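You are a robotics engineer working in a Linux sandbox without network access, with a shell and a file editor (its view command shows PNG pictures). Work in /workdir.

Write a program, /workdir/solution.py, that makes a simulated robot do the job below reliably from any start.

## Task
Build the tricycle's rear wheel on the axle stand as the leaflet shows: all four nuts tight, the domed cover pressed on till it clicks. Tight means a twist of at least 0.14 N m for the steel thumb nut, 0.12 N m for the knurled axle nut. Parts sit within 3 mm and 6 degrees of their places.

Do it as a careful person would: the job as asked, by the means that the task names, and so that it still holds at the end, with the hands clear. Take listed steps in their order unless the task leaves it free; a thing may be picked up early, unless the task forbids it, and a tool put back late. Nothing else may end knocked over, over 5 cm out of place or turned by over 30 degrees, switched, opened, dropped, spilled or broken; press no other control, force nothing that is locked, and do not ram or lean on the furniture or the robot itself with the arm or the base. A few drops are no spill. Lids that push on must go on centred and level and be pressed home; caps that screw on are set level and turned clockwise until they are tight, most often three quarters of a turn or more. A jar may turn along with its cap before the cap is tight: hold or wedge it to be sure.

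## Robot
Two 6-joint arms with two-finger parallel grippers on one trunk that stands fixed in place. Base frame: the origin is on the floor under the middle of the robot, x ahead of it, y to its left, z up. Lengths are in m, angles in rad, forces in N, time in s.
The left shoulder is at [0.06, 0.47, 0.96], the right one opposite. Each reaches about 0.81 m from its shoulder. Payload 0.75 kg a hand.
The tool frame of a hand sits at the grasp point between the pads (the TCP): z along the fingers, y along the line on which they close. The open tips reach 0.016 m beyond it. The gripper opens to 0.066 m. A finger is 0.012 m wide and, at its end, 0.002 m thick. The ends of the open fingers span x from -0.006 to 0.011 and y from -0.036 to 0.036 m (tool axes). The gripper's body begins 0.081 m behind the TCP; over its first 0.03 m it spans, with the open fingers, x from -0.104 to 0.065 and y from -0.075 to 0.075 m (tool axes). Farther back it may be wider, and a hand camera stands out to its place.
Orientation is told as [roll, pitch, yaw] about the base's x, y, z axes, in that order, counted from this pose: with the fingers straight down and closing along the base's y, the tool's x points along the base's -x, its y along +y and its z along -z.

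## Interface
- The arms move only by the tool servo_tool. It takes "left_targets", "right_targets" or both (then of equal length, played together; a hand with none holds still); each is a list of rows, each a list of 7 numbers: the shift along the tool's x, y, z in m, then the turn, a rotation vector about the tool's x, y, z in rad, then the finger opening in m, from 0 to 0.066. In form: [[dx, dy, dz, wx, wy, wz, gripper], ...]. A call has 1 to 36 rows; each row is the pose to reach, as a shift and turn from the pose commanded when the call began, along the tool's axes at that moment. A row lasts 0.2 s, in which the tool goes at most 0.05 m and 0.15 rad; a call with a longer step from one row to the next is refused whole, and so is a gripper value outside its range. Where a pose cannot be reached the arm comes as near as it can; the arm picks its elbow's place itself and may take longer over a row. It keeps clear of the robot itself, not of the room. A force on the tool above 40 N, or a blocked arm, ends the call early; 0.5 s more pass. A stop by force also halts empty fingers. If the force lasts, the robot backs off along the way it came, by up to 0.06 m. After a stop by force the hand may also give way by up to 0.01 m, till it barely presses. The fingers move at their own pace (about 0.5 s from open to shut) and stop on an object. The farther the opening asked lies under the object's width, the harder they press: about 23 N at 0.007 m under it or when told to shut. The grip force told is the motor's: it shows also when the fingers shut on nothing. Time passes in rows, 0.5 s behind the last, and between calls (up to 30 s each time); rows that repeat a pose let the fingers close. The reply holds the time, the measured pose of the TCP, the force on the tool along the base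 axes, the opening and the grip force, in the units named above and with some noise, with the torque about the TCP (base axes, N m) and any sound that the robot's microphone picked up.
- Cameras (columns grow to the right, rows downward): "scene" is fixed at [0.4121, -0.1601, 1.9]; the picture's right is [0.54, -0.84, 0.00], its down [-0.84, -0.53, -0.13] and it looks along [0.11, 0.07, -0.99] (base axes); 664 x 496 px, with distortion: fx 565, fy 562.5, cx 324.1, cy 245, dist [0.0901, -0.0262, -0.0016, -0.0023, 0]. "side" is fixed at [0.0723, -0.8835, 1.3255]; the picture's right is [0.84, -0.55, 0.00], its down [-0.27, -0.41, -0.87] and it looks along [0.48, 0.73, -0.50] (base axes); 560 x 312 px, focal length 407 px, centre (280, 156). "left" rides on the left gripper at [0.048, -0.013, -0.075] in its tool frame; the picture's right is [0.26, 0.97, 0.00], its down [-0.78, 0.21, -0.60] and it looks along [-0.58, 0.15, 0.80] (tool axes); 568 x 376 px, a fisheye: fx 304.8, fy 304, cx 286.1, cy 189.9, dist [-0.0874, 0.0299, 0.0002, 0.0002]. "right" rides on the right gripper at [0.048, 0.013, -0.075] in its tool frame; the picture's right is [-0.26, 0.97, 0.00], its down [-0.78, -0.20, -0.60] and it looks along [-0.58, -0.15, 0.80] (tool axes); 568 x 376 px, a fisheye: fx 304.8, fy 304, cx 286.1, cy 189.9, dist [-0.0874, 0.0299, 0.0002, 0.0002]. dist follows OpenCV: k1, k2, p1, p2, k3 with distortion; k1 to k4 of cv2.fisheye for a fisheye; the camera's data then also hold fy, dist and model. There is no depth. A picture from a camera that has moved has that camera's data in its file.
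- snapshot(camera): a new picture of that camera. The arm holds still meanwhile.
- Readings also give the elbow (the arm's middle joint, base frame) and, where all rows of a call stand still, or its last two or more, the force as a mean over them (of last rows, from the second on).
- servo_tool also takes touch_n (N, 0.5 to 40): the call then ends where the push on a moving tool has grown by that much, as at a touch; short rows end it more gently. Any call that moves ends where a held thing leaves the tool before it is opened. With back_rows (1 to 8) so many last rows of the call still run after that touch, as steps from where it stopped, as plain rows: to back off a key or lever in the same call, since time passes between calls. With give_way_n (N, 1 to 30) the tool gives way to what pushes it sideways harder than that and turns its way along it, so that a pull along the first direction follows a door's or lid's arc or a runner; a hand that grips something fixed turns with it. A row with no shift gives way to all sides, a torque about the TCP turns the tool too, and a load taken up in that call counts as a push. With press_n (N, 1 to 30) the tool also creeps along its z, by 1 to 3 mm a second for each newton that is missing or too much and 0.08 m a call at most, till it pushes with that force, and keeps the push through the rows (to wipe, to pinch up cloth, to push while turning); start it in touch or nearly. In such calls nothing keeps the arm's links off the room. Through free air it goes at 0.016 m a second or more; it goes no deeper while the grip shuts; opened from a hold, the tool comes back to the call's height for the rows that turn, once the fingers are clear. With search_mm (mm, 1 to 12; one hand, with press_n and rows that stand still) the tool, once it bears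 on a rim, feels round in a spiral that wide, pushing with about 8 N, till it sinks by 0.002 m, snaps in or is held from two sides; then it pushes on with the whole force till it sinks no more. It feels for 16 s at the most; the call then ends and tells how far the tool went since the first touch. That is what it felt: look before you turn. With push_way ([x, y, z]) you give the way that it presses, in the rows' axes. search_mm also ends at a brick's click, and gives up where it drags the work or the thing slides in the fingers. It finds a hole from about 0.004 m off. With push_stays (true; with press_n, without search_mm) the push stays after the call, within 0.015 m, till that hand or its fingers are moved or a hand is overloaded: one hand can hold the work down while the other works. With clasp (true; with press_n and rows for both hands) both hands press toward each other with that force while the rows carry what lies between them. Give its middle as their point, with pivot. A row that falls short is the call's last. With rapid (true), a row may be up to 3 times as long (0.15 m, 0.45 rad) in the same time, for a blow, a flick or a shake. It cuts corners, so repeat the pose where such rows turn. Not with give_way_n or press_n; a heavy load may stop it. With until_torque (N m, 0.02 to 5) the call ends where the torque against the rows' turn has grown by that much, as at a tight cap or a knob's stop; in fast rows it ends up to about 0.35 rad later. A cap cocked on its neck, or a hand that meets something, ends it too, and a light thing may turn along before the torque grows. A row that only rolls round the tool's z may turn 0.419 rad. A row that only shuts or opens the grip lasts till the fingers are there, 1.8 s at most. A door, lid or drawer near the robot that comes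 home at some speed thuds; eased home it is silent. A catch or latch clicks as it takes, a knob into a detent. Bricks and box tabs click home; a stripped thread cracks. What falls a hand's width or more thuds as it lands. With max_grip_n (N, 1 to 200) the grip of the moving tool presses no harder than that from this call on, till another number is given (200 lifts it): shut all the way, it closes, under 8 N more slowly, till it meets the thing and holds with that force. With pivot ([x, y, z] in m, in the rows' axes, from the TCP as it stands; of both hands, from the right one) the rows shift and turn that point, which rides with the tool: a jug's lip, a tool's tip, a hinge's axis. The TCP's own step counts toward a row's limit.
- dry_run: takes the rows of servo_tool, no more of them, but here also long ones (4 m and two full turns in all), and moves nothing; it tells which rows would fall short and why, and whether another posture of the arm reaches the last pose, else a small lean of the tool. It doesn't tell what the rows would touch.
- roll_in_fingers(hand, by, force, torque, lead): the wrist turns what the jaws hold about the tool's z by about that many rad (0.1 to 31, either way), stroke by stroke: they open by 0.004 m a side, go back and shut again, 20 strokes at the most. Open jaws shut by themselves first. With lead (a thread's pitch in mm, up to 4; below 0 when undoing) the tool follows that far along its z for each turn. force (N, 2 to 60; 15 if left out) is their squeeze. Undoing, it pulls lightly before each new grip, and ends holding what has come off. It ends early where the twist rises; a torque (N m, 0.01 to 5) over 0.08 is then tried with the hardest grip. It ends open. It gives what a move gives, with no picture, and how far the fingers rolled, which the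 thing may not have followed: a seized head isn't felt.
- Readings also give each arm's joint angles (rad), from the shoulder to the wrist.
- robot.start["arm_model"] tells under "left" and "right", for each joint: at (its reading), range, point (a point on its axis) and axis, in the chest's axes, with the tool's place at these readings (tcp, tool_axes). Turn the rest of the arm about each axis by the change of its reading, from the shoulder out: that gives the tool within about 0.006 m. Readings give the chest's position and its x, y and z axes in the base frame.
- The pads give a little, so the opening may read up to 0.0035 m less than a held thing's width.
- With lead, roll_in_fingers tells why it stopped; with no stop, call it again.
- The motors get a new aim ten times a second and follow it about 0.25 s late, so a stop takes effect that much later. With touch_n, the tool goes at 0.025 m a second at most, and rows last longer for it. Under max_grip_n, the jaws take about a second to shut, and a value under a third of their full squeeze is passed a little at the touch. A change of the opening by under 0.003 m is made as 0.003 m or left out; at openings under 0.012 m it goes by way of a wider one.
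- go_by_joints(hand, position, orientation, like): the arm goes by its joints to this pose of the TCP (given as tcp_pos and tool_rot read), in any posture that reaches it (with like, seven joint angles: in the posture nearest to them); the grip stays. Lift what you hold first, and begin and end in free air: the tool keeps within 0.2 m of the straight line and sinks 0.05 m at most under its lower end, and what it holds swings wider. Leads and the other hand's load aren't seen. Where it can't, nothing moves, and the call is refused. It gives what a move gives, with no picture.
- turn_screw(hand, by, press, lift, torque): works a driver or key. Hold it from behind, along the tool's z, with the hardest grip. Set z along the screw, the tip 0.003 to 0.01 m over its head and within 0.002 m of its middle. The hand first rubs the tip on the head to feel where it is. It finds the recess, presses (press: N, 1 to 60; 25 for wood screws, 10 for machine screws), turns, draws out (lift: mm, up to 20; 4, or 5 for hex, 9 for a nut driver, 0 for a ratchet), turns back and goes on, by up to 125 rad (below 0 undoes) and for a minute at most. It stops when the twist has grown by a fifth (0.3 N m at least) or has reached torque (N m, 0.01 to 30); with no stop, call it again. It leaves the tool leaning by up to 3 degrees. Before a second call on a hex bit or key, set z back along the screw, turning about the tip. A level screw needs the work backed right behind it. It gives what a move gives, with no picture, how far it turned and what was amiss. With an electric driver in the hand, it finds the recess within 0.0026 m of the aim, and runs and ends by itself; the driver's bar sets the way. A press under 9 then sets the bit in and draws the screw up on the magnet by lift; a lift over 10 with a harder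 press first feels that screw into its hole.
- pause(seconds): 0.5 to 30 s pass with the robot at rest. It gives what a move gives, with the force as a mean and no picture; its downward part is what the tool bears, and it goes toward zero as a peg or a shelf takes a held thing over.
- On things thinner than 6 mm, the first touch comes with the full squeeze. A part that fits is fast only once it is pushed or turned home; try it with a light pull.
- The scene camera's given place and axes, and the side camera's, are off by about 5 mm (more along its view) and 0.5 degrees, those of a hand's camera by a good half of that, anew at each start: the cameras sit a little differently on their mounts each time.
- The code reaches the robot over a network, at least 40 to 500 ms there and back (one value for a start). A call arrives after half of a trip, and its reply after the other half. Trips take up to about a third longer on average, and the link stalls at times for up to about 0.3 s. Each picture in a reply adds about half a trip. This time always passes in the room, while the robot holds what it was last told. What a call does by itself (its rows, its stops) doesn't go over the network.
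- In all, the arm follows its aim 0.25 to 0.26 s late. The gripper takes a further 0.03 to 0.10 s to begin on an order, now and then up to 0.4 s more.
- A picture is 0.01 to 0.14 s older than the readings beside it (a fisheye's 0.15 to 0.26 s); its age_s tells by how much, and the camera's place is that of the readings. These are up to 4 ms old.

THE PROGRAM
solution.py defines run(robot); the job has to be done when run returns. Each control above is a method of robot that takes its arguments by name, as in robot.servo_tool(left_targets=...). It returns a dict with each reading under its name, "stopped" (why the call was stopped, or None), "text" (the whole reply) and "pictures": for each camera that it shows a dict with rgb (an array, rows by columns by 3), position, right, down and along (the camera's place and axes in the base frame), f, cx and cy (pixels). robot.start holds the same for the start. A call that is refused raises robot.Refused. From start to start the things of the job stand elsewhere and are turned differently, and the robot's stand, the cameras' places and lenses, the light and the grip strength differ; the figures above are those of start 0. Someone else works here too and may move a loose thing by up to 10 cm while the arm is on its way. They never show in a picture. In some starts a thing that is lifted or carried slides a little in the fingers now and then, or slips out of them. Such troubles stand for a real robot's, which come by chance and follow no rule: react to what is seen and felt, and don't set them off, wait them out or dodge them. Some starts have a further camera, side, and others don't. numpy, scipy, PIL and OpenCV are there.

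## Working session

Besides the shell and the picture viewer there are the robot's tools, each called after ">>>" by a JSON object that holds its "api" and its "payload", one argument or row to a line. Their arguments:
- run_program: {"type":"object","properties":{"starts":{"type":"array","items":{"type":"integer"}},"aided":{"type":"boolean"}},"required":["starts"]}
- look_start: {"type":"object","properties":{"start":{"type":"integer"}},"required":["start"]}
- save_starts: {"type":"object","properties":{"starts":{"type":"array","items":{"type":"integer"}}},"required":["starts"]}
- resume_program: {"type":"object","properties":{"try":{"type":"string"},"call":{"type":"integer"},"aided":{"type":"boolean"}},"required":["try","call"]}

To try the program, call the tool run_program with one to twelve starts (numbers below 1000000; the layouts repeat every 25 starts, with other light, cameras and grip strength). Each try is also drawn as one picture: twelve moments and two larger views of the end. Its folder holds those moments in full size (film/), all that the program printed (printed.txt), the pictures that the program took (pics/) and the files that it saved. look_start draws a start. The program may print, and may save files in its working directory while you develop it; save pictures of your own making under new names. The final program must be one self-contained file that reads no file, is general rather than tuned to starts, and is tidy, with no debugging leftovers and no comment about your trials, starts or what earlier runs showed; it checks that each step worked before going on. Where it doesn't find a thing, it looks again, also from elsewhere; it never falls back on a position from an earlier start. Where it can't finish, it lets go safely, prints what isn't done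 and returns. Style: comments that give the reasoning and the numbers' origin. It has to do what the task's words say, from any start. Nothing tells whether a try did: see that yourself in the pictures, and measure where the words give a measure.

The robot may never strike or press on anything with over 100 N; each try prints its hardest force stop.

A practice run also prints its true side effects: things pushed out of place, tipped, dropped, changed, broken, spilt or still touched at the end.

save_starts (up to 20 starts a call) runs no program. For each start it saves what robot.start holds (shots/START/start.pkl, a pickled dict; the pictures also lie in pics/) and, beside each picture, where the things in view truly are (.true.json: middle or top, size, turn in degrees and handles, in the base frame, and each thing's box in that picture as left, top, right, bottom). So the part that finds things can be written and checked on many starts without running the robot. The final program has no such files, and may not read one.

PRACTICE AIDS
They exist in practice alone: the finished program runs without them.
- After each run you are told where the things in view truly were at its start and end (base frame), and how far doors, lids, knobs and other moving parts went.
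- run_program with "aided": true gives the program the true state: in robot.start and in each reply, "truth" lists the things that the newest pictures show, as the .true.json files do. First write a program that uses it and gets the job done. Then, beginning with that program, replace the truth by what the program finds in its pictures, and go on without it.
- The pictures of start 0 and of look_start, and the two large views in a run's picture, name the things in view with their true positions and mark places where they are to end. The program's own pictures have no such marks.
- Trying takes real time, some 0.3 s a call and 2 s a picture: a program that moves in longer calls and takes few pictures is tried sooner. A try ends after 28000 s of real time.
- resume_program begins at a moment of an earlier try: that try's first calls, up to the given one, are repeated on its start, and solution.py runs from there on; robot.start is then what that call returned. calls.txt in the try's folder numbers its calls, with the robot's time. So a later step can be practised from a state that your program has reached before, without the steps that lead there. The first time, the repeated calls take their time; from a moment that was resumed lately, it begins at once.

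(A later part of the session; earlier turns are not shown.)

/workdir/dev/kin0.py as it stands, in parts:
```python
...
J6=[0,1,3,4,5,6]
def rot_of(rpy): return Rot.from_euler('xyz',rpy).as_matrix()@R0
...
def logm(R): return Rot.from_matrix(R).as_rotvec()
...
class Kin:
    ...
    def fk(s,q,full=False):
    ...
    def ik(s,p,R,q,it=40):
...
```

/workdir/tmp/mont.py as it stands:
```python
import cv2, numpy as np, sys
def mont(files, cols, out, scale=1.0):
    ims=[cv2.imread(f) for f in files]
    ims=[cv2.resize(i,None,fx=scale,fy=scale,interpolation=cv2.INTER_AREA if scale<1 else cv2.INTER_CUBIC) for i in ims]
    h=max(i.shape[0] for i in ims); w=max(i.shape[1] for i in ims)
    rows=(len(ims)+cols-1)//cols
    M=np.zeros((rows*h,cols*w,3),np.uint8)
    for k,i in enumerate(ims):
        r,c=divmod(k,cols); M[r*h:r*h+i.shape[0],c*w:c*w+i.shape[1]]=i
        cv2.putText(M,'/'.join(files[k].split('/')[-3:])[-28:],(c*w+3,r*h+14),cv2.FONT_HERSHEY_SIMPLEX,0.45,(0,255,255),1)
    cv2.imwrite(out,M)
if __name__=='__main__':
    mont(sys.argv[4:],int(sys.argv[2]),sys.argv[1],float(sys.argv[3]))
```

```bash
cd /workdir; for d in runs/005_*; do stat -c '%y %n' $d/solution.py $d/log.pkl $d/film.png; done; df -h /workdir | tail -1; du -sh runs/005_start1; cat > tmp/fr.py <<'E'
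import sys; sys.path.insert(0,'dev')
from kin0 import *
np.set_printoptions(precision=1,suppress=True,linewidth=200)
for run in sys.argv[1:]:
    D=pickle.load(open(run+'/log.pkl','rb'))
    K={s:Kin(D['start'],s) for s in ('left','right')}
    prev=None
    for e in D['log']:
        if e['call']=='snapshot': continue
        n=e['note']; s=n['side']; rep=e['rep']
        if s!='right': continue
        qr=np.array(rep[s+'_joint angles'])[J6]
        p=np.array(rep[s+'_tcp_pos']); R=rot_of(rep[s+'_tool_rot'])
        q,_=K[s].ik(p,R,qr)
        J=K[s].fk(q,True)[2]
        w=np.r_[rep.get(s+'_mean force',rep[s+'_ft_force']),rep[s+'_torque']]
        if prev is not None: print(e['call'][:5],n['tag'],'dcmd',(n['cq']-prev)*1e3,'err',(q-n['cq'])*1e3,'ik-read',np.abs(q-qr).max().round(4),'tau*10',J.T@w*10)
        prev=n['cq']
E
python3 tmp/fr.py runs/005_start1 | cut -c1-220 | sed 's/  */ /g'
```

```text
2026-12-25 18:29:14.785155711 +0000 runs/005_start1/solution.py
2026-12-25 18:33:32.708871299 +0000 runs/005_start1/log.pkl
1970-01-01 00:00:00.000000000 +0000 runs/005_start1/film.png
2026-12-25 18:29:14.036857536 +0000 runs/005_start12/solution.py
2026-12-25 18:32:53.304869637 +0000 runs/005_start12/log.pkl
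1970-01-01 00:00:00.000000000 +0000 runs/005_start12/film.png
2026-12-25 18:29:14.372860403 +0000 runs/005_start2/solution.py
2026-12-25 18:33:14.488870531 +0000 runs/005_start2/log.pkl
1970-01-01 00:00:00.000000000 +0000 runs/005_start2/film.png
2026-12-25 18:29:14.287520565 +0000 runs/005_start24/solution.py
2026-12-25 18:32:45.728869318 +0000 runs/005_start24/log.pkl
1970-01-01 00:00:00.000000000 +0000 runs/005_start24/film.png
/dev/vda        252G  1.7G   80G   2% /
42M	runs/005_start1
servo cal dcmd [ -46.5 516.4 -680.7 80.6 283.7 -275. ] err [ 3.7 -0.6 3.8 4.1 0.7 6.5] ik-read 0.002 tau*10 [ 4.5 10.2 20.6 1.1 15.9 0.4]
servo cal dcmd [-166.3 -349.5 684. 695.8 -527.9 -930.8] err [ 3.2 26.3 -14.2 8.7 8. 2.6] ik-read 0.0019 tau*10 [ -5.3 3.2 -13. 1.9 -8.7 0.4]
servo cal dcmd [ 160.8 -77.7 274.5 -375.9 -461.6 725.2] err [ -3.5 16.9 -8.6 41.2 7.7 -45.2] ik-read 0.0037 tau*10 [-4.3 7.7 -8.3 -0. -4.3 -0. ]
servo cal dcmd [ -59.7 375. -906.2 -317.6 1170.4 -184.1] err [ 4.4 -4.5 10.3 7.1 -1.3 4.9] ik-read 0.001 tau*10 [ 1.7 5.5 16.9 1. 14. 0.6]
servo cal dcmd [ -38.2 -108.7 235.7 283.4 -381.4 -185.5] err [ 5.7 23.8 -10.4 1.6 5. 5.1] ik-read 0.0009 tau*10 [ -1.5 -1.4 -18.1 2.2 -14.6 0.9]
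servo cal dcmd [ 259.4 137. -353.4 -496.7 445.3 1676.3] err [-5.2 -4.5 7.9 6.2 -1.3 -3.7] ik-read 0.0015 tau*10 [-3.3 11.1 22.2 0.1 18.1 -0.3]
servo cal dcmd [ -189.2 -378.3 660.1 246.3 -513.2 -1134.5] err [ 4.9 14.2 2.2 6.9 -6.2 5. ] ik-read 0.0009 tau*10 [ -0.3 0.6 -15.9 0.6 -11.4 0.6]
servo cal dcmd [ -42.5 46.5 75.4 228.5 -260.4 -316. ] err [ 5.3 -6.8 -7.5 5.5 7.7 8.7] ik-read 0.0019 tau*10 [ 1.4 -11.2 -9.9 1.2 -2.6 0.1]
servo cal dcmd [ 286.4 106.4 -157.2 -896.1 152.4 1651.8] err [-2.8 -6.2 9.8 7. -1.8 -6.6] ik-read 0.002 tau*10 [-6.4 2.6 15.1 0.9 9.9 -0.2]
servo cal dcmd [-170.6 -231.2 455. 469.6 -551.8 -936.4] err [ 4.1 16.9 -7.2 4.1 5.8 10.2] ik-read 0.0053 tau*10 [ 3. 4.3 -10.6 0.3 -5.4 0.1]
servo cal dcmd [ -38.7 238.5 -560.8 143.1 721.8 -270.4] err [ 5.9 -4.4 9.6 5.3 -2.2 4. ] ik-read 0.0012 tau*10 [ 1.8 3.2 15.8 -0.1 11. -0. ]
servo cal dcmd [ 84.8 -88.9 254.1 -404.6 -530.7 646.2] err [-3.3 22.2 -9.7 8.7 4.9 -7.2] ik-read 0.0014 tau*10 [ -3.9 5.7 -12.7 -1.7 -7.5 -0.6]
servo cal dcmd [ 193.1 58.7 -61. -394. 361.3 835.5] err [-2.5 -4.9 7.8 8.3 1. -9.1] ik-read 0.0013 tau*10 [-5.6 2.2 14.2 2.2 9.1 -0.1]
servo cal dcmd [ -319.3 382.8 -854.6 829.5 686.5 -1960.6] err [ 3.7 8.9 -33.1 5.4 10.9 10.4] ik-read 0.0016 tau*10 [ 0. 2.3 7.5 -0.4 8.5 0.5]
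servo cal dcmd [ 93.2 -392.1 891.1 -224.5 -1036.5 842.7] err [ -4.4 23.6 -13.4 17.1 11.1 -15.1] ik-read 0.0047 tau*10 [ -1.7 6.6 -11.7 -0.8 -7.5 -0.3]
servo cal dcmd [ -6. 298.1 -762. 102.2 879.3 -39.6] err [ 4.5 13.7 -32. 5.4 22.4 0.8] ik-read 0.0042 tau*10 [ 4.1 5.6 14. 1. 13.2 -0.1]
servo cal dcmd [ 65.2 -283.9 556.3 -256.1 -550.8 377.4] err [ -4.2 21.8 -9.2 9. 6.4 -12.2] ik-read 0.0028 tau*10 [ -1.2 1. -15.5 -1.5 -11. -0.2]
servo cal dcmd [ -45.1 114.6 -301.1 252.7 532. -295.4] err [ 5.8 -0.6 0. 2.4 5. 4.1] ik-read 0.0012 tau*10 [ 2.3 7.7 20. 1. 15.3 0.3]
servo cal dcmd [ 0.9 -242.7 702.5 -307.5 -1039.8 183.3] err [ 3.1 19.9 -9.4 29. 0.8 -27.7] ik-read 0.0025 tau*10 [ -0.1 6.4 -10.8 -0.7 -5.5 -0.3]
servo cal dcmd [ -143.3 -90.2 166.9 1260.3 -7.2 -1527.6] err [ 3. 16.7 -9.9 -4.5 4. 15.6] ik-read 0.0018 tau*10 [-1.2 5.7 -8.6 1.1 -4.2 0.4]
servo cal dcmd [ -6.2 215.8 -580.7 -647.6 661. 479.2] err [ 3.3 -10.1 20.4 10. -4. -11.6] ik-read 0.0022 tau*10 [ 5. 4.4 15.9 -0.2 10.7 -0.5]
servo cal dcmd [ 163.6 -169.5 328.5 -464.8 -373.1 939.2] err [ -3.3 20.3 -8.2 10.3 -1.5 -11.6] ik-read 0.0064 tau*10 [ 0.8 1.7 -13.3 -0.5 -8.3 -0.2]
servo cal dcmd [ 183.3 87. -155.5 -383.3 309.1 803.9] err [-1.1 -9.3 13.4 3. 1.1 0.3] ik-read 0.0023 tau*10 [-5.3 0.8 15.5 1.7 10.6 -0.1]
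servo cal dcmd [ 71.1 63.8 -69.3 -162.8 105. 273.9] err [-3.6 -5.7 5.8 10. 2.7 -6.5] ik-read 0.001 tau*10 [-5.9 0.3 13.4 1.7 10. -0.3]
servo cal dcmd [ -318. 21.9 37.2 760.7 -451.8 -1419.4] err [ 0.6 -4.6 5.9 10.2 7.8 -6.4] ik-read 0.0015 tau*10 [ 0.1 1.3 15.1 -0.2 9.5 -0.1]
servo step0 dcmd [ 3. -0. 0. 0. -0. -0.] err [-2.4 -4.5 5.8 10.8 4.7 -4.6] ik-read 0.0021 tau*10 [-4.4 7.6 17.3 -1.1 9.2 -0.3]
servo step0 dcmd [ 3. -0. 0. 0. -0. -0.] err [-4.9 -4.1 4.5 8.5 5.7 -3.8] ik-read 0.0024 tau*10 [-4.5 4.7 14.5 -0.8 8.4 -0.2]
servo step0 dcmd [ 3. -0. 0. 0. -0. -0.] err [-6. -3.9 4.8 9.1 5.1 2.1] ik-read 0.0034 tau*10 [ 4.1 2. 11.6 1. 6.9 0.4]
servo step0 dcmd [ 3. -0. 0. 0. -0. -0.] err [-5.2 -3.8 4.7 11.4 3.1 -4.2] ik-read 0.0028 tau*10 [-2.4 0.9 5.7 -0.3 3.7 0.1]
servo step0 dcmd [-3. -0. 0. 0. -0. -0.] err [-2.1 -3.7 4.5 12.9 3.2 -3.8] ik-read 0.0024 tau*10 [-1.8 -4.2 1.8 -0.3 2.3 -0.1]
servo step0 dcmd [-3. -0. 0. 0. -0. -0.] err [ 1.9 -2.3 2.4 14.1 4. -5.7] ik-read 0.0027 tau*10 [4.4 2.1 9.6 0.7 5.7 0.1]
servo step0 dcmd [-3. -0. 0. 0. -0. -0.] err [ 4.4 -2.9 2.4 6.7 8.5 -1.2] ik-read 0.0019 tau*10 [-4. -0.7 10.3 -0.9 6.3 -0.2]
servo step0 dcmd [-3. -0. 0. 0. -0. -0.] err [ 5.3 -2.1 2.6 8.6 6.5 -1.2] ik-read 0.0011 tau*10 [ 5. -7.9 3.9 0.9 4. 0.1]
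servo step0 dcmd [-3. -0. 0. 0. -0. -0.] err [ 4.6 -2.1 1.5 11.5 6.6 -4.4] ik-read 0.0022 tau*10 [ 3.8 -2.2 9. 0.9 5.8 0.4]
servo step0 dcmd [-3. -0. 0. 0. -0. -0.] err [ 4.2 -2.7 2.6 15.7 6.2 -10.8] ik-read 0.0026 tau*10 [1.8 2.4 8.4 0.7 4.5 0.4]
servo step0 dcmd [-3. -0. 0. 0. -0. -0.] err [ 4.6 -1.8 0.5 16.5 5.5 -11.9] ik-read 0.0012 tau*10 [ 3.5 -0.7 3.1 0.4 1.7 -0.3]
servo step0 dcmd [-3. -0. 0. 0. -0. -0.] err [ 4.7 -1.4 0. 11.3 7.5 -4.1] ik-read 0.0063 tau*10 [-0.3 -4.1 -0.2 0.3 0.8 0.2]
servo step0 dcmd [ 3. -0. 0. 0. -0. -0.] err [ 0.6 -1.1 -0.2 15.5 7.5 -11.9] ik-read 0.0018 tau*10 [-2.8 -0.9 4.9 -0.4 3.1 0. ]
servo step0 dcmd [ 3. -0. 0. 0. -0. -0.] err [-2.1 -0.8 -0.1 8.7 7. -4.1] ik-read 0.002 tau*10 [-1.9 1.5 13. -0.4 7.6 -0.2]
servo step0 dcmd [ 3. -0. 0. 0. -0. -0.] err [-5.5 -0.2 -1.7 14.5 5. -6.3] ik-read 0.0021 tau*10 [ 2. -5.4 -5. 1.1 -1.6 0.8]
servo step0 dcmd [ 3. -0. 0. 0. -0. -0.] err [ -7.5 -0.7 -0.6 18.2 4.6 -11.9] ik-read 0.0025 tau*10 [-2.9 -6.4 0.2 -0.2 1.2 0.3]
servo step1 dcmd [-0. 3. 0. 0. -0. -0.] err [-4.3 -4.2 0.8 14.3 -0.5 -8.4] ik-read 0.0021 tau*10 [-0.3 -8.9 -2.7 -0.4 0.6 -0.3]
servo step1 dcmd [-0. 3. 0. 0. -0. -0.] err [-4.5 -3.9 -0.8 9.1 7.8 -4.8] ik-read 0.0016 tau*10 [-8.4 -5.4 3.3 -1.3 2.6 0. ]
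servo step1 dcmd [-0. 3. 0. 0. -0. -0.] err [-4. -3.1 -1.9 5.5 11.1 -2. ] ik-read 0.0014 tau*10 [-5. -0.2 9.8 -1.2 6.3 -0.2]
servo step1 dcmd [-0. 3. 0. 0. -0. -0.] err [-3.5 -4.9 -0.2 5.1 4.1 -1.3] ik-read 0.002 tau*10 [-3.5 -7.8 -2.6 -1.1 0.4 -0.4]
servo step1 dcmd [-0. -3. 0. 0. -0. -0.] err [-3.3 -1.6 -0.4 4.9 4. -1. ] ik-read 0.0024 tau*10 [-4.8 -1.7 2. -0.9 1.4 -0. ]
servo step1 dcmd [-0. -3. 0. 0. -0. -0.] err [-3.2 2.2 -2.3 6.2 12.1 -0.4] ik-read 0.0017 tau*10 [-1.4 -4.1 9.4 -0.9 6.3 -0.7]
servo step1 dcmd [-0. -3. 0. 0. -0. -0.] err [-2.7 5.3 -1.6 7.3 8.3 0.7] ik-read 0.004 tau*10 [-1.9 4.8 5.8 0. 3.2 0.4]
servo step1 dcmd [-0. -3. 0. 0. -0. -0.] err [-2.8 7.9 -1. 12.2 1.2 -5.3] ik-read 0.0015 tau*10 [ 1.9 0.4 -2.1 0.4 -1.4 0.3]
servo step1 dcmd [-0. -3. 0. 0. -0. -0.] err [-3. 11.2 -1.6 14.6 8.6 -9.2] ik-read 0.0011 tau*10 [-1.1 8.3 8.3 0.1 3. 0.4]
servo step1 dcmd [-0. -3. 0. 0. -0. -0.] err [ -3.2 14. -1.9 16.8 7.1 -11.3] ik-read 0.0031 tau*10 [ 0.6 9.2 0.5 -0.2 -1.2 -0.2]
servo step1 dcmd [-0. -3. 0. 0. -0. -0.] err [-2.8 16.6 -1.8 14.2 9.3 -8.6] ik-read 0.0013 tau*10 [ 4.5 7.6 2.9 0.7 0. -0.1]
servo step1 dcmd [-0. -3. 0. 0. -0. -0.] err [-1.7 18.9 -0.7 0.8 6.8 -0.2] ik-read 0.0032 tau*10 [ 0.1 6.6 -4.7 -0.2 -4.1 -0.4]
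servo step1 dcmd [-0. 3. 0. 0. -0. -0.] err [-2.4 16.6 -2.4 3.8 4.9 -3.3] ik-read 0.0021 tau*10 [ -5.8 -1.4 -11.2 -1.1 -6.2 -0.4]
servo step1 dcmd [-0. 3. 0. 0. -0. -0.] err [-1.6 12.8 -2.1 12.6 6.4 -0.7] ik-read 0.0031 tau*10 [ 4.3 7.6 -1.6 0.8 -3.1 0.2]
servo step1 dcmd [-0. 3. 0. 0. -0. -0.] err [-2. 9.4 -2. 15.6 4.7 -5.2] ik-read 0.0015 tau*10 [ 3.2 2.2 -4.8 0.9 -2.7 0.5]
servo step1 dcmd [-0. 3. 0. 0. -0. -0.] err [-2.2 6.1 -1.7 16.2 -1.3 -6. ] ik-read 0.0021 tau*10 [ -4.5 -2.3 -11.4 -0.4 -6.1 0.2]
servo step2 dcmd [-0. -0. 6. 0. -0. -0.] err [-2.1 6. -3.6 8.5 -0.3 -6.5] ik-read 0.0021 tau*10 [ 2.5 -4.8 -11.5 0.6 -6.3 0. ]
servo step2 dcmd [-0. -0. 6. 0. -0. -0.] err [-1.8 4.9 -4.1 7.2 2.2 -1.8] ik-read 0.0016 tau*10 [ -3. -5.7 -11.8 -0.8 -6.5 -0.3]
servo step2 dcmd [-0. -0. 6. 0. -0. -0.] err [-1.7 4.7 -3.6 7.2 -2.1 -1.7] ik-read 0.0027 tau*10 [ -1.1 -4.3 -10.6 -1. -5.2 -0.9]
servo step2 dcmd [-0. -0. 6. 0. -0. -0.] err [-2.3 4.4 -4.4 12.4 1.1 -4.4] ik-read 0.0037 tau*10 [ 2.8 -0.5 -6.3 0.1 -4. -0.4]
servo step2 dcmd [-0. -0. -6. 0. -0. -0.] err [-1.2 5.1 0.1 8.6 10.8 -0.1] ik-read 0.0013 tau*10 [ 6.4 4.3 9. 0.7 4.5 -0.3]
servo step2 dcmd [-0. -0. -6. 0. -0. -0.] err [ -1.5 4.9 5.9 20.7 9.4 -13.3] ik-read 0.001 tau*10 [-1. -1.7 5. 0.4 3.4 0.7]
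servo step2 dcmd [-0. -0. -6. 0. -0. -0.] err [ -1.4 5.3 10.8 10.9 3. -10.3] ik-read 0.0031 tau*10 [ 0.3 5.6 4.7 -0.5 1.6 -0.5]
servo step2 dcmd [-0. -0. -6. 0. -0. -0.] err [-1.4 5.6 3.9 10.4 14.7 -9.9] ik-read 0.0015 tau*10 [-2.7 8.4 17.3 -0.5 8.7 -0. ]
servo step2 dcmd [-0. -0. -6. 0. -0. -0.] err [ -1.9 5.8 7.8 14.4 7.5 -13. ] ik-read 0.0016 tau*10 [ 1.1 5.9 10.3 0.1 5.7 -0.1]
servo step2 dcmd [-0. -0. -6. 0. -0. -0.] err [ -2.2 5.8 1.5 12. 14.9 -13.3] ik-read 0.0049 tau*10 [-4. 3.3 12.5 -1.1 6.8 -0.2]
servo step2 dcmd [-0. -0. -6. 0. -0. -0.] err [-0.7 6.4 3.3 13.3 11.4 -4.5] ik-read 0.0059 tau*10 [-0.7 4.3 11.4 0.2 6.5 0.4]
servo step2 dcmd [-0. -0. -6. 0. -0. -0.] err [-0.9 5.5 10.5 7.4 6. -6. ] ik-read 0.0024 tau*10 [-3.4 0.4 7.2 -0.7 4.9 -0.2]
servo step2 dcmd [-0. -0. 6. 0. -0. -0.] err [-0.6 5.6 2.5 6. 1.1 -3.8] ik-read 0.0027 tau*10 [-2.9 2.4 -0.1 -1.3 -0.7 -0.9]
servo step2 dcmd [-0. -0. 6. 0. -0. -0.] err [-1. 6.2 -4.4 12.7 7.3 -7.5] ik-read 0.0018 tau*10 [-4.9 1.5 -0.9 -1.1 -1.2 -0.4]
servo step2 dcmd [-0. -0. 6. 0. -0. -0.] err [-0.9 4.9 -3.5 6.2 3.7 -4.2] ik-read 0.0025 tau*10 [-8.9 -3.4 -7.7 -1.4 -4.4 -0.1]
servo step2 dcmd [-0. -0. 6. 0. -0. -0.] err [-1.1 5.4 -5.5 9. 1.2 -8.4] ik-read 0.002 tau*10 [-0.2 -3.1 -9.4 0. -5. -0. ]
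servo step3 dcmd [ 0. 0. -0. 12. 0. 0.] err [-1.7 5.4 -5.1 10.7 1.7 -4.1] ik-read 0.0027 tau*10 [ 1.6 -4.8 -12.6 0.7 -7.2 0.4]
servo step3 dcmd [ 0. 0. -0. 12. 0. 0.] err [-0.8 5.5 -3.3 15.3 1.6 -6.8] ik-read 0.0024 tau*10 [ 0.7 -3.5 -7.6 0.8 -4.4 0.5]
servo step3 dcmd [ 0. 0. -0. 12. 0. 0.] err [ -1.7 4.8 -2.7 20.5 6.6 -14.2] ik-read 0.0028 tau*10 [-0.4 -4.3 -6.7 0.4 -3.7 0.4]
servo step3 dcmd [ 0. 0. -0. 12. 0. 0.] err [-0.7 4.5 -2.1 -3.7 5.8 4.4] ik-read 0.0038 tau*10 [ 1.5 1.3 0. 0. -0. -0.2]
servo step3 dcmd [ 0. 0. -0. -12. 0. 0.] err [-1. 5.1 -3.4 13.7 1.9 -7.9] ik-read 0.0023 tau*10 [-3.9 -2.8 -4.6 -0.2 -2.4 0.3]
servo step3 dcmd [ 0. 0. -0. -12. 0. 0.] err [-0.6 4.3 -0.9 13.1 0.5 -8.6] ik-read 0.0017 tau*10 [-4. 2.2 0. -1. -0.8 -0.4]
servo step3 dcmd [ 0. 0. -0. -12. 0. 0.] err [-0.8 5. -1.8 6.3 3.9 -2.7] ik-read 0.0024 tau*10 [-2.1 3.3 0.1 -0.6 -0.9 -0.4]
servo step3 dcmd [ 0. 0. -0. -12. 0. 0.] err [-0.3 4.1 -1.1 1.3 5. 4.6] ik-read 0.0024 tau*10 [-2.3 -1.9 -2.1 -0.5 -1.2 -0.3]
servo step3 dcmd [ 0. 0. -0. -12. 0. 0.] err [-0.8 4.3 -1.2 12.1 5.9 -0.4] ik-read 0.0024 tau*10 [2.7 2. 6.4 1.5 3.4 1. ]
servo step3 dcmd [ -0. 0. -0. -12. 0. -0.] err [-0.3 4.4 -1.8 20.2 7.3 -3.8] ik-read 0.0015 tau*10 [ 3.3 -1.1 3.2 1.5 1.9 0.8]
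servo step3 dcmd [ -0. 0. -0. -12. 0. -0.] err [-0.2 4.5 -0.9 16.2 2.9 -3.3] ik-read 0.0045 tau*10 [-4.1 -2.6 -4.6 -0.2 -1.8 0.5]
servo step3 dcmd [ -0. 0. -0. -12. 0. -0.] err [ -1.2 4.4 -2. 20.5 2.5 -14.1] ik-read 0.0015 tau*10 [-2.2 -1.4 -7.2 -0.2 -3.8 0.2]
servo step3 dcmd [-0. 0. -0. 12. 0. -0.] err [ -0.8 4.5 -1.7 9.7 7.2 -11.1] ik-read 0.0011 tau*10 [-3.2 2.2 -0. -1.4 -0.7 -0.8]
servo step3 dcmd [-0. 0. -0. 12. 0. -0.] err [-0.6 5.1 -2.7 8.2 8.3 -1.6] ik-read 0.0022 tau*10 [ 0.2 0.9 2.6 -0.2 1.2 -0.2]
servo step3 dcmd [-0. 0. -0. 12. 0. -0.] err [-0.9 4.8 -2.7 9.1 3.8 -5. ] ik-read 0.0036 tau*10 [ 1.1 -3.7 -6.1 -0.1 -2.6 -0.2]
servo step3 dcmd [ 0. 0. -0. 12. 0. 0.] err [-0.5 4.5 -2.5 7.8 11.1 -2.8] ik-read 0.0014 tau*10 [-1.3 7.8 7.4 -0.1 2.7 0.1]
servo step4 dcmd [-0. -0. 0. 0. 12. -0.] err [-0.2 4.6 -1.8 0.8 1.2 1.2] ik-read 0.0025 tau*10 [-2.2 2.2 2.9 -0.8 1.3 -0.7]
servo step4 dcmd [ 0. -0. 0. 0. 12. -0.] err [-0.4 4.6 -2.1 8.7 -0.4 -1.8] ik-read 0.0024 tau*10 [ 0.9 -4. -4.3 -0. -2.1 -0.2]
servo step4 dcmd [ 0. -0. 0. 0. 12. -0.] err [-1.3 4.7 -1.8 7.3 5.2 -2.8] ik-read 0.0034 tau*10 [ 3.9 -0. 0.7 0.5 0.3 -0.2]
servo step4 dcmd [ 0. -0. 0. 0. 12. -0.] err [ 0.1 4.8 -3.4 5.7 7.5 3.9] ik-read 0.0033 tau*10 [ 5.9 -7.7 -4.2 1.2 -1.4 0.2]
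servo step4 dcmd [ 0. -0. 0. 0. -12. -0.] err [-0.6 3.9 -1.5 10.6 7.7 -0.9] ik-read 0.0015 tau*10 [ 6.6 1.9 0.8 0.7 0.7 -0.5]
servo step4 dcmd [ 0. -0. 0. 0. -12. -0.] err [-0.7 4.8 -2.3 11.1 10.6 -1.5] ik-read 0.0041 tau*10 [ 4. -0.2 1.5 0.4 1.3 -0.1]
servo step4 dcmd [ 0. -0. 0. 0. -12. -0.] err [-0.5 4.5 -2.3 15.5 5.9 -9.5] ik-read 0.0031 tau*10 [ 0.3 -1.2 -1.3 0.1 -0.5 0. ]
servo step4 dcmd [ 0. -0. 0. 0. -12. -0.] err [ 0.2 4.1 -1.4 12.9 5.4 -5.2] ik-read 0.0032 tau*10 [ 1.8 -0.1 -1.7 0.1 -0.8 -0.1]
servo step4 dcmd [ -0. -0. 0. 0. -12. -0.] err [-0.3 5.2 -3.6 16. 9.5 -8.3] ik-read 0.001 tau*10 [-0.8 -2.3 -0.8 0.1 0.3 0.2]
servo step4 dcmd [ -0. -0. 0. 0. -12. -0.] err [ -0.9 4.3 -2.1 18. 8.9 -12.3] ik-read 0.0039 tau*10 [ 3.5 -3.6 -4.6 0.5 -1.5 -0. ]
servo step4 dcmd [ -0. -0. 0. 0. -12. -0.] err [ -0.7 5.3 -3.3 14.9 14.1 -12.6] ik-read 0.0032 tau*10 [ 1.1 2.2 2.6 -0.1 1.6 -0.2]
servo step4 dcmd [ -0. -0. 0. 0. -12. -0.] err [ -0.2 3.9 -0. 13.6 13.3 -10.4] ik-read 0.0025 tau*10 [ 4.1 1.2 2.8 0.5 1.9 -0. ]
servo step4 dcmd [-0. -0. 0. 0. 12. -0.] err [ -0.7 4.5 -2. 10.5 -0.4 -11.9] ik-read 0.002 tau*10 [ 3.1 -0.7 -7.6 0.4 -4.7 -0.1]
servo step4 dcmd [-0. -0. 0. 0. 12. -0.] err [-0.1 4.6 -0.3 13.3 -2.2 -7.6] ik-read 0.0018 tau*10 [ 7.3 0.9 -0.5 1.2 -0.8 0.2]
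servo step4 dcmd [-0. -0. 0. 0. 12. -0.] err [ 0.4 3.9 -0.2 11.3 0.4 -3.7] ik-read 0.0047 tau*10 [ 1.3 -1.1 -2.7 0.1 -1.4 0. ]
servo step4 dcmd [-0. -0. 0. 0. 12. -0.] err [ -0.5 4.1 -0.9 14.9 -2. -10.7] ik-read 0.0024 tau*10 [-6.2 -6.2 -9.8 -1. -5.3 -0. ]
servo step5 dcmd [-0. -0. 0. 0. -0. 12.] err [ -0.3 3.7 0.5 17.6 -2.1 -20.1] ik-read 0.0009 tau*10 [ 3.7 -2.8 -7.9 -0.5 -4.9 -1. ]
servo step5 dcmd [-0. -0. 0. 0. -0. 12.] err [ -0.7 4.2 0.8 13. 0.8 -13.2] ik-read 0.0023 tau*10 [-3. -0.4 2.3 -1. 1.1 -0.4]
servo step5 dcmd [-0. -0. 0. 0. -0. 12.] err [ 0.3 4.5 -0.2 2.6 10.1 1.7] ik-read 0.0021 tau*10 [-1.5 4.9 10.3 -0.7 5.1 -0.4]
servo step5 dcmd [-0. -0. 0. 0. -0. 12.] err [-0.4 4.5 -0.5 7. 6.2 -9.2] ik-read 0.0023 tau*10 [-2.3 -2. -2.2 -1.3 -0.5 -0.9]
servo step5 dcmd [ 0. -0. 0. -0. -0. -12.] err [0.2 4. 0.9 8.7 3.1 4.1] ik-read 0.002 tau*10 [0.1 2.2 0.6 0.1 0.3 0.2]
servo step5 dcmd [ 0. -0. 0. -0. -0. -12.] err [-0.5 4.4 0.3 9.8 -1.4 4.8] ik-read 0.0011 tau*10 [ 3.5 1.8 -0. 1. -0.6 0.6]
servo step5 dcmd [ 0. -0. 0. -0. -0. -12.] err [ 0.1 3.8 -0.2 14.3 2.3 -3.3] ik-read 0.0014 tau*10 [3.8 1.1 0.8 0.6 0.2 0. ]
servo step5 dcmd [ 0. -0. 0. -0. -0. -12.] err [-0.4 4. -0.3 14.2 2.3 -0.4] ik-read 0.003 tau*10 [ 2.4 1. -0.1 1.3 -0.7 0.8]
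servo step5 dcmd [ 0. -0. 0. -0. -0. -12.] err [ 0.1 3.7 0.1 16.4 2.4 -9.1] ik-read 0.0013 tau*10 [-0. -0.1 -1.2 0. -1. 0.2]
servo step5 dcmd [ 0. -0. 0. -0. -0. -12.] err [-0.3 3.5 1.2 15.3 1.5 -6.1] ik-read 0.0027 tau*10 [-3.3 -0.6 -0.8 -0. -0.7 0.6]
servo step5 dcmd [ 0. -0. 0. -0. -0. -12.] err [-0.8 4.3 0.4 14. 3.4 1.1] ik-read 0.0035 tau*10 [ 0.8 2.6 -0.9 1.2 -1.2 1. ]
servo step5 dcmd [ 0. -0. 0. -0. -0. -12.] err [ 0.5 4. 1.3 11.5 3.5 -0.6] ik-read 0.0048 tau*10 [-3.4 1.4 6.1 -0.2 3.3 0.4]
servo step5 dcmd [-0. -0. 0. 0. -0. 12.] err [-0.4 4.4 -0.2 10.4 5.6 -8.3] ik-read 0.0017 tau*10 [-0.7 3.2 5.4 -0.6 2.5 -0.5]
servo step5 dcmd [-0. -0. 0. 0. -0. 12.] err [ 0. 4.6 -1.4 3. 6.5 -6.3] ik-read 0.0019 tau*10 [ 3.9 -3.6 0.4 0.5 0.9 -0.3]
servo step5 dcmd [-0. -0. 0. 0. -0. 12.] err [ -0.3 5.2 -1.4 15.5 4.3 -15.9] ik-read 0.0018 tau*10 [-0. 8.3 13.5 -0.5 6.4 -0.5]
servo step5 dcmd [-0. -0. 0. 0. -0. 12.] err [ -0.5 5.7 -3. 20.5 7.6 -15.5] ik-read 0.0029 tau*10 [-2.2 -1.8 -1.7 0.3 -0.6 0.6]
pause step5 dcmd [0. 0. 0. 0. 0. 0.] err [ 0.4 4.8 -1.6 18.4 4.9 -8.2] ik-read 0.0063 tau*10 [ 2.9 -0.6 0.1 0.5 0.5 0.2]
pause step5 dcmd [0. 0. 0. 0. 0. 0.] err [ 0.1 4.9 -1.8 18.8 5. -8.7] ik-read 0.0067 tau*10 [2. 0.3 0.9 0.6 0.9 0.3]
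pause step5 dcmd [0. 0. 0. 0. 0. 0.] err [-0.2 5. -1.9 19.1 5.1 -9.3] ik-read 0.0061 tau*10 [2.1 0.1 0.5 0.5 0.7 0.1]
servo pause dcmd [-207.3 -749.2 553.9 -12. 845.1 410.9] err [ -5.5 1.4 0.6 12.9 -2.7 -17.3] ik-read 0.0012 tau*10 [ 1.2 -2. -13.5 0.1 -8. -0.8]
```

```bash
cd /workdir; cat > tmp/fr2.py <<'E'
import sys; sys.path.insert(0,'dev')
from kin0 import *
import matplotlib; matplotlib.use('Agg')
E
python3 -c "import matplotlib" 2>&1; cat > dev/plot.py <<'E'
import cv2, numpy as np
COL=[(200,0,0),(0,140,0),(0,0,220),(180,0,180),(0,150,200),(120,120,0),(0,0,0)]
def panel(series,w=600,h=200,title='',x=None,dots=False):
    im=np.full((h,w,3),255,np.uint8)
    ys=np.concatenate([np.asarray(s,float).ravel() for s in series]); ys=ys[np.isfinite(ys)]; lo,hi=ys.min(),ys.max(); hi=hi+1e-9
    xs=[np.arange(len(s)) if x is None else np.asarray(x[i] if isinstance(x,list) else x) for i,s in enumerate(series)]
    xl,xh=min(a.min() for a in xs),max(a.max() for a in xs)+1e-9
    Y=lambda v:int(h-15-(v-lo)/(hi-lo)*(h-35)); X=lambda v:int(50+(v-xl)/(xh-xl)*(w-60))
    for v in np.linspace(lo,hi,5):
        cv2.line(im,(50,Y(v)),(w,Y(v)),(225,225,225)); cv2.putText(im,'%.3g'%v,(0,Y(v)+4),0,0.35,(0,0,0))
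    for v in np.linspace(xl,xh,6): cv2.putText(im,'%.3g'%v,(X(v)-12,h-2),0,0.35,(0,0,0))
    for i,s in enumerate(series):
        pts=[(X(a),Y(b)) for a,b in zip(xs[i],s) if np.isfinite(b)]
        if not dots: cv2.polylines(im,[np.array(pts)],False,COL[i%7],1,cv2.LINE_AA)
        for p in pts: cv2.circle(im,p,2 if dots else 1,COL[i%7],-1)
    cv2.putText(im,title,(55,12),0,0.45,(0,0,0)); return im
def grid(ims,cols):
    h=max(i.shape[0] for i in ims); w=max(i.shape[1] for i in ims)
    M=np.zeros(((len(ims)+cols-1)//cols*h,cols*w,3),np.uint8)
    for k,i in enumerate(ims):
        r,c=divmod(k,cols); M[r*h:r*h+i.shape[0],c*w:c*w+i.shape[1]]=i
    return M
E
cat > tmp/fr2.py <<'E'
import sys; sys.path.insert(0,'dev')
from kin0 import *
from plot import *
ims=[]
for run in sys.argv[1:]:
    D=pickle.load(open(run+'/log.pkl','rb'))
    K=Kin(D['start'],'right'); E=[];Q=[];C=[]
    for e in D['log']:
        if e['call']=='snapshot': continue
        n=e['note']; s=n['side']; rep=e['rep']
        if s!='right' or not n['tag'].startswith('step'): continue
        qr=np.array(rep[s+'_joint angles'])[J6]
        p=np.array(rep[s+'_tcp_pos']); R=rot_of(rep[s+'_tool_rot'])
        pc,Rc=K.fk(n['cq']); E.append(np.r_[p-pc,logm(R@Rc.T)]*1e3); Q.append((qr-n['cq'])*1e3)
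    print(run,qr)
    E=np.array(E);Q=np.array(Q)
    ims+=[panel(E[:,:3].T,title='pos err xyz mm '+run),panel(Q[:,:3].T,title='J1 J2 J3 err'),panel(Q[:,3:].T,title='wrist err')]
cv2.imwrite('tmp/p.png',grid(ims,3))
E
python3 tmp/fr2.py runs/005_start{1,2,12,24}
```

```text
Traceback (most recent call last):
  File "<string>", line 1, in <module>
    import matplotlib
ModuleNotFoundError: No module named 'matplotlib'
runs/005_start1 [ 0.599  0.627  1.363  0.037  0.511 -0.035]
runs/005_start2 [ 0.557  0.777  1.093  0.017  0.632 -0.021]
runs/005_start12 [ 0.216  0.452  1.944  1.841  0.749 -2.714]
runs/005_start24 [ 0.6    0.627  1.363  0.024  0.51  -0.03 ]
```

View /workdir/tmp/p.png

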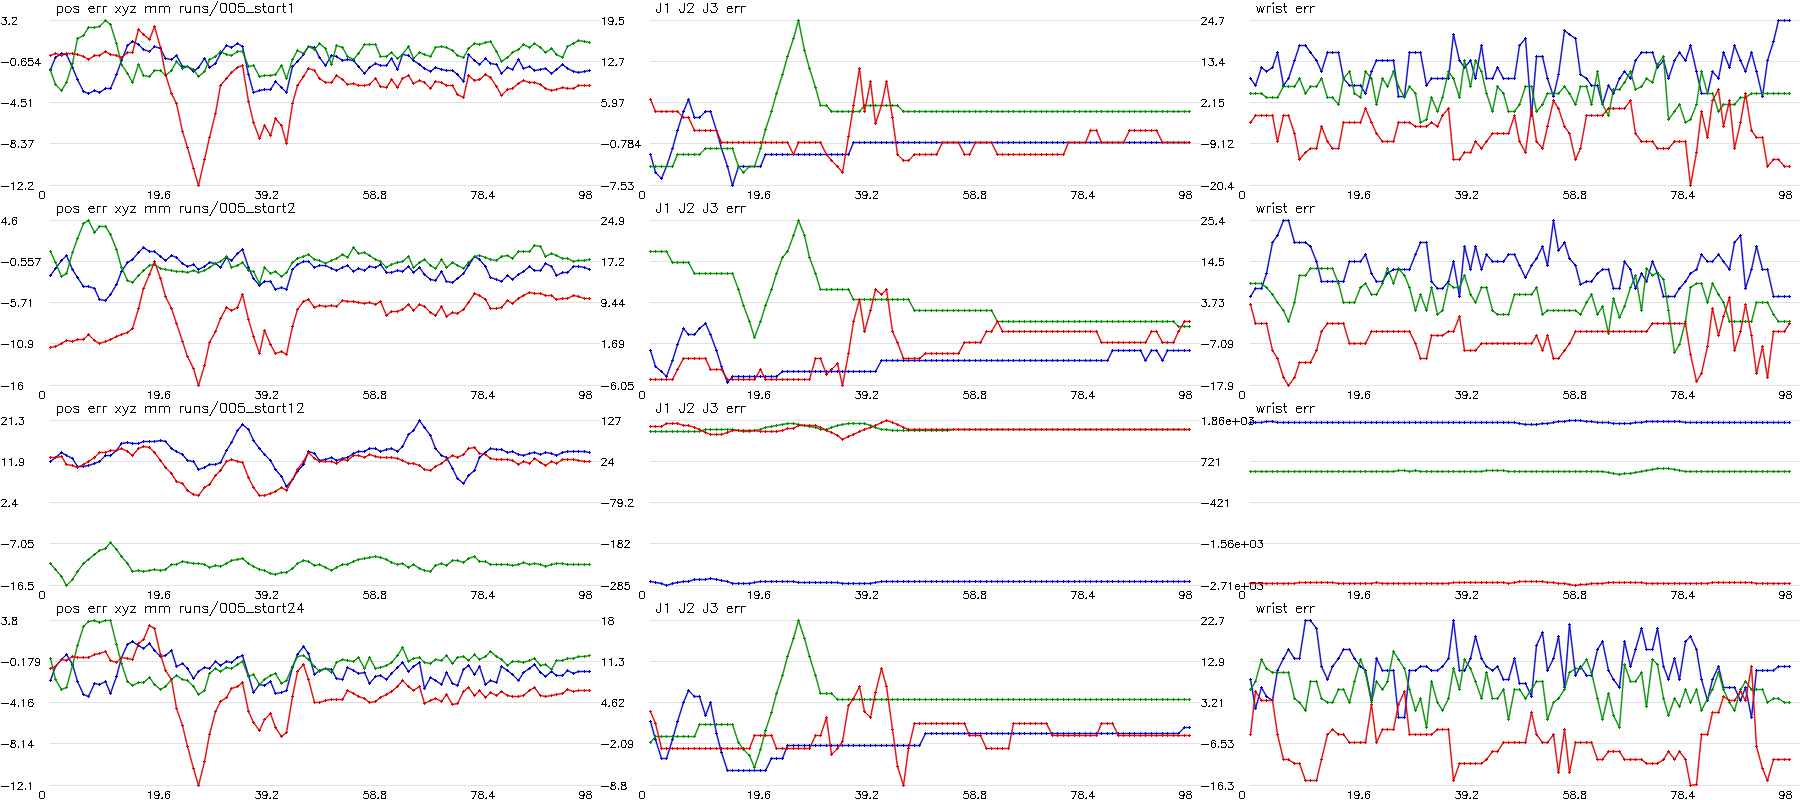

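```bash
cd /workdir; F=$(ls runs/005_start1/pics/*_right.png | sed -n '2,10p'); G=$(ls runs/005_start1/pics/*_left.png | sed -n '2,4p'); python3 tmp/mont.py tmp/m1.png 3 1.1 $F $G
```

```text
(no output)
```

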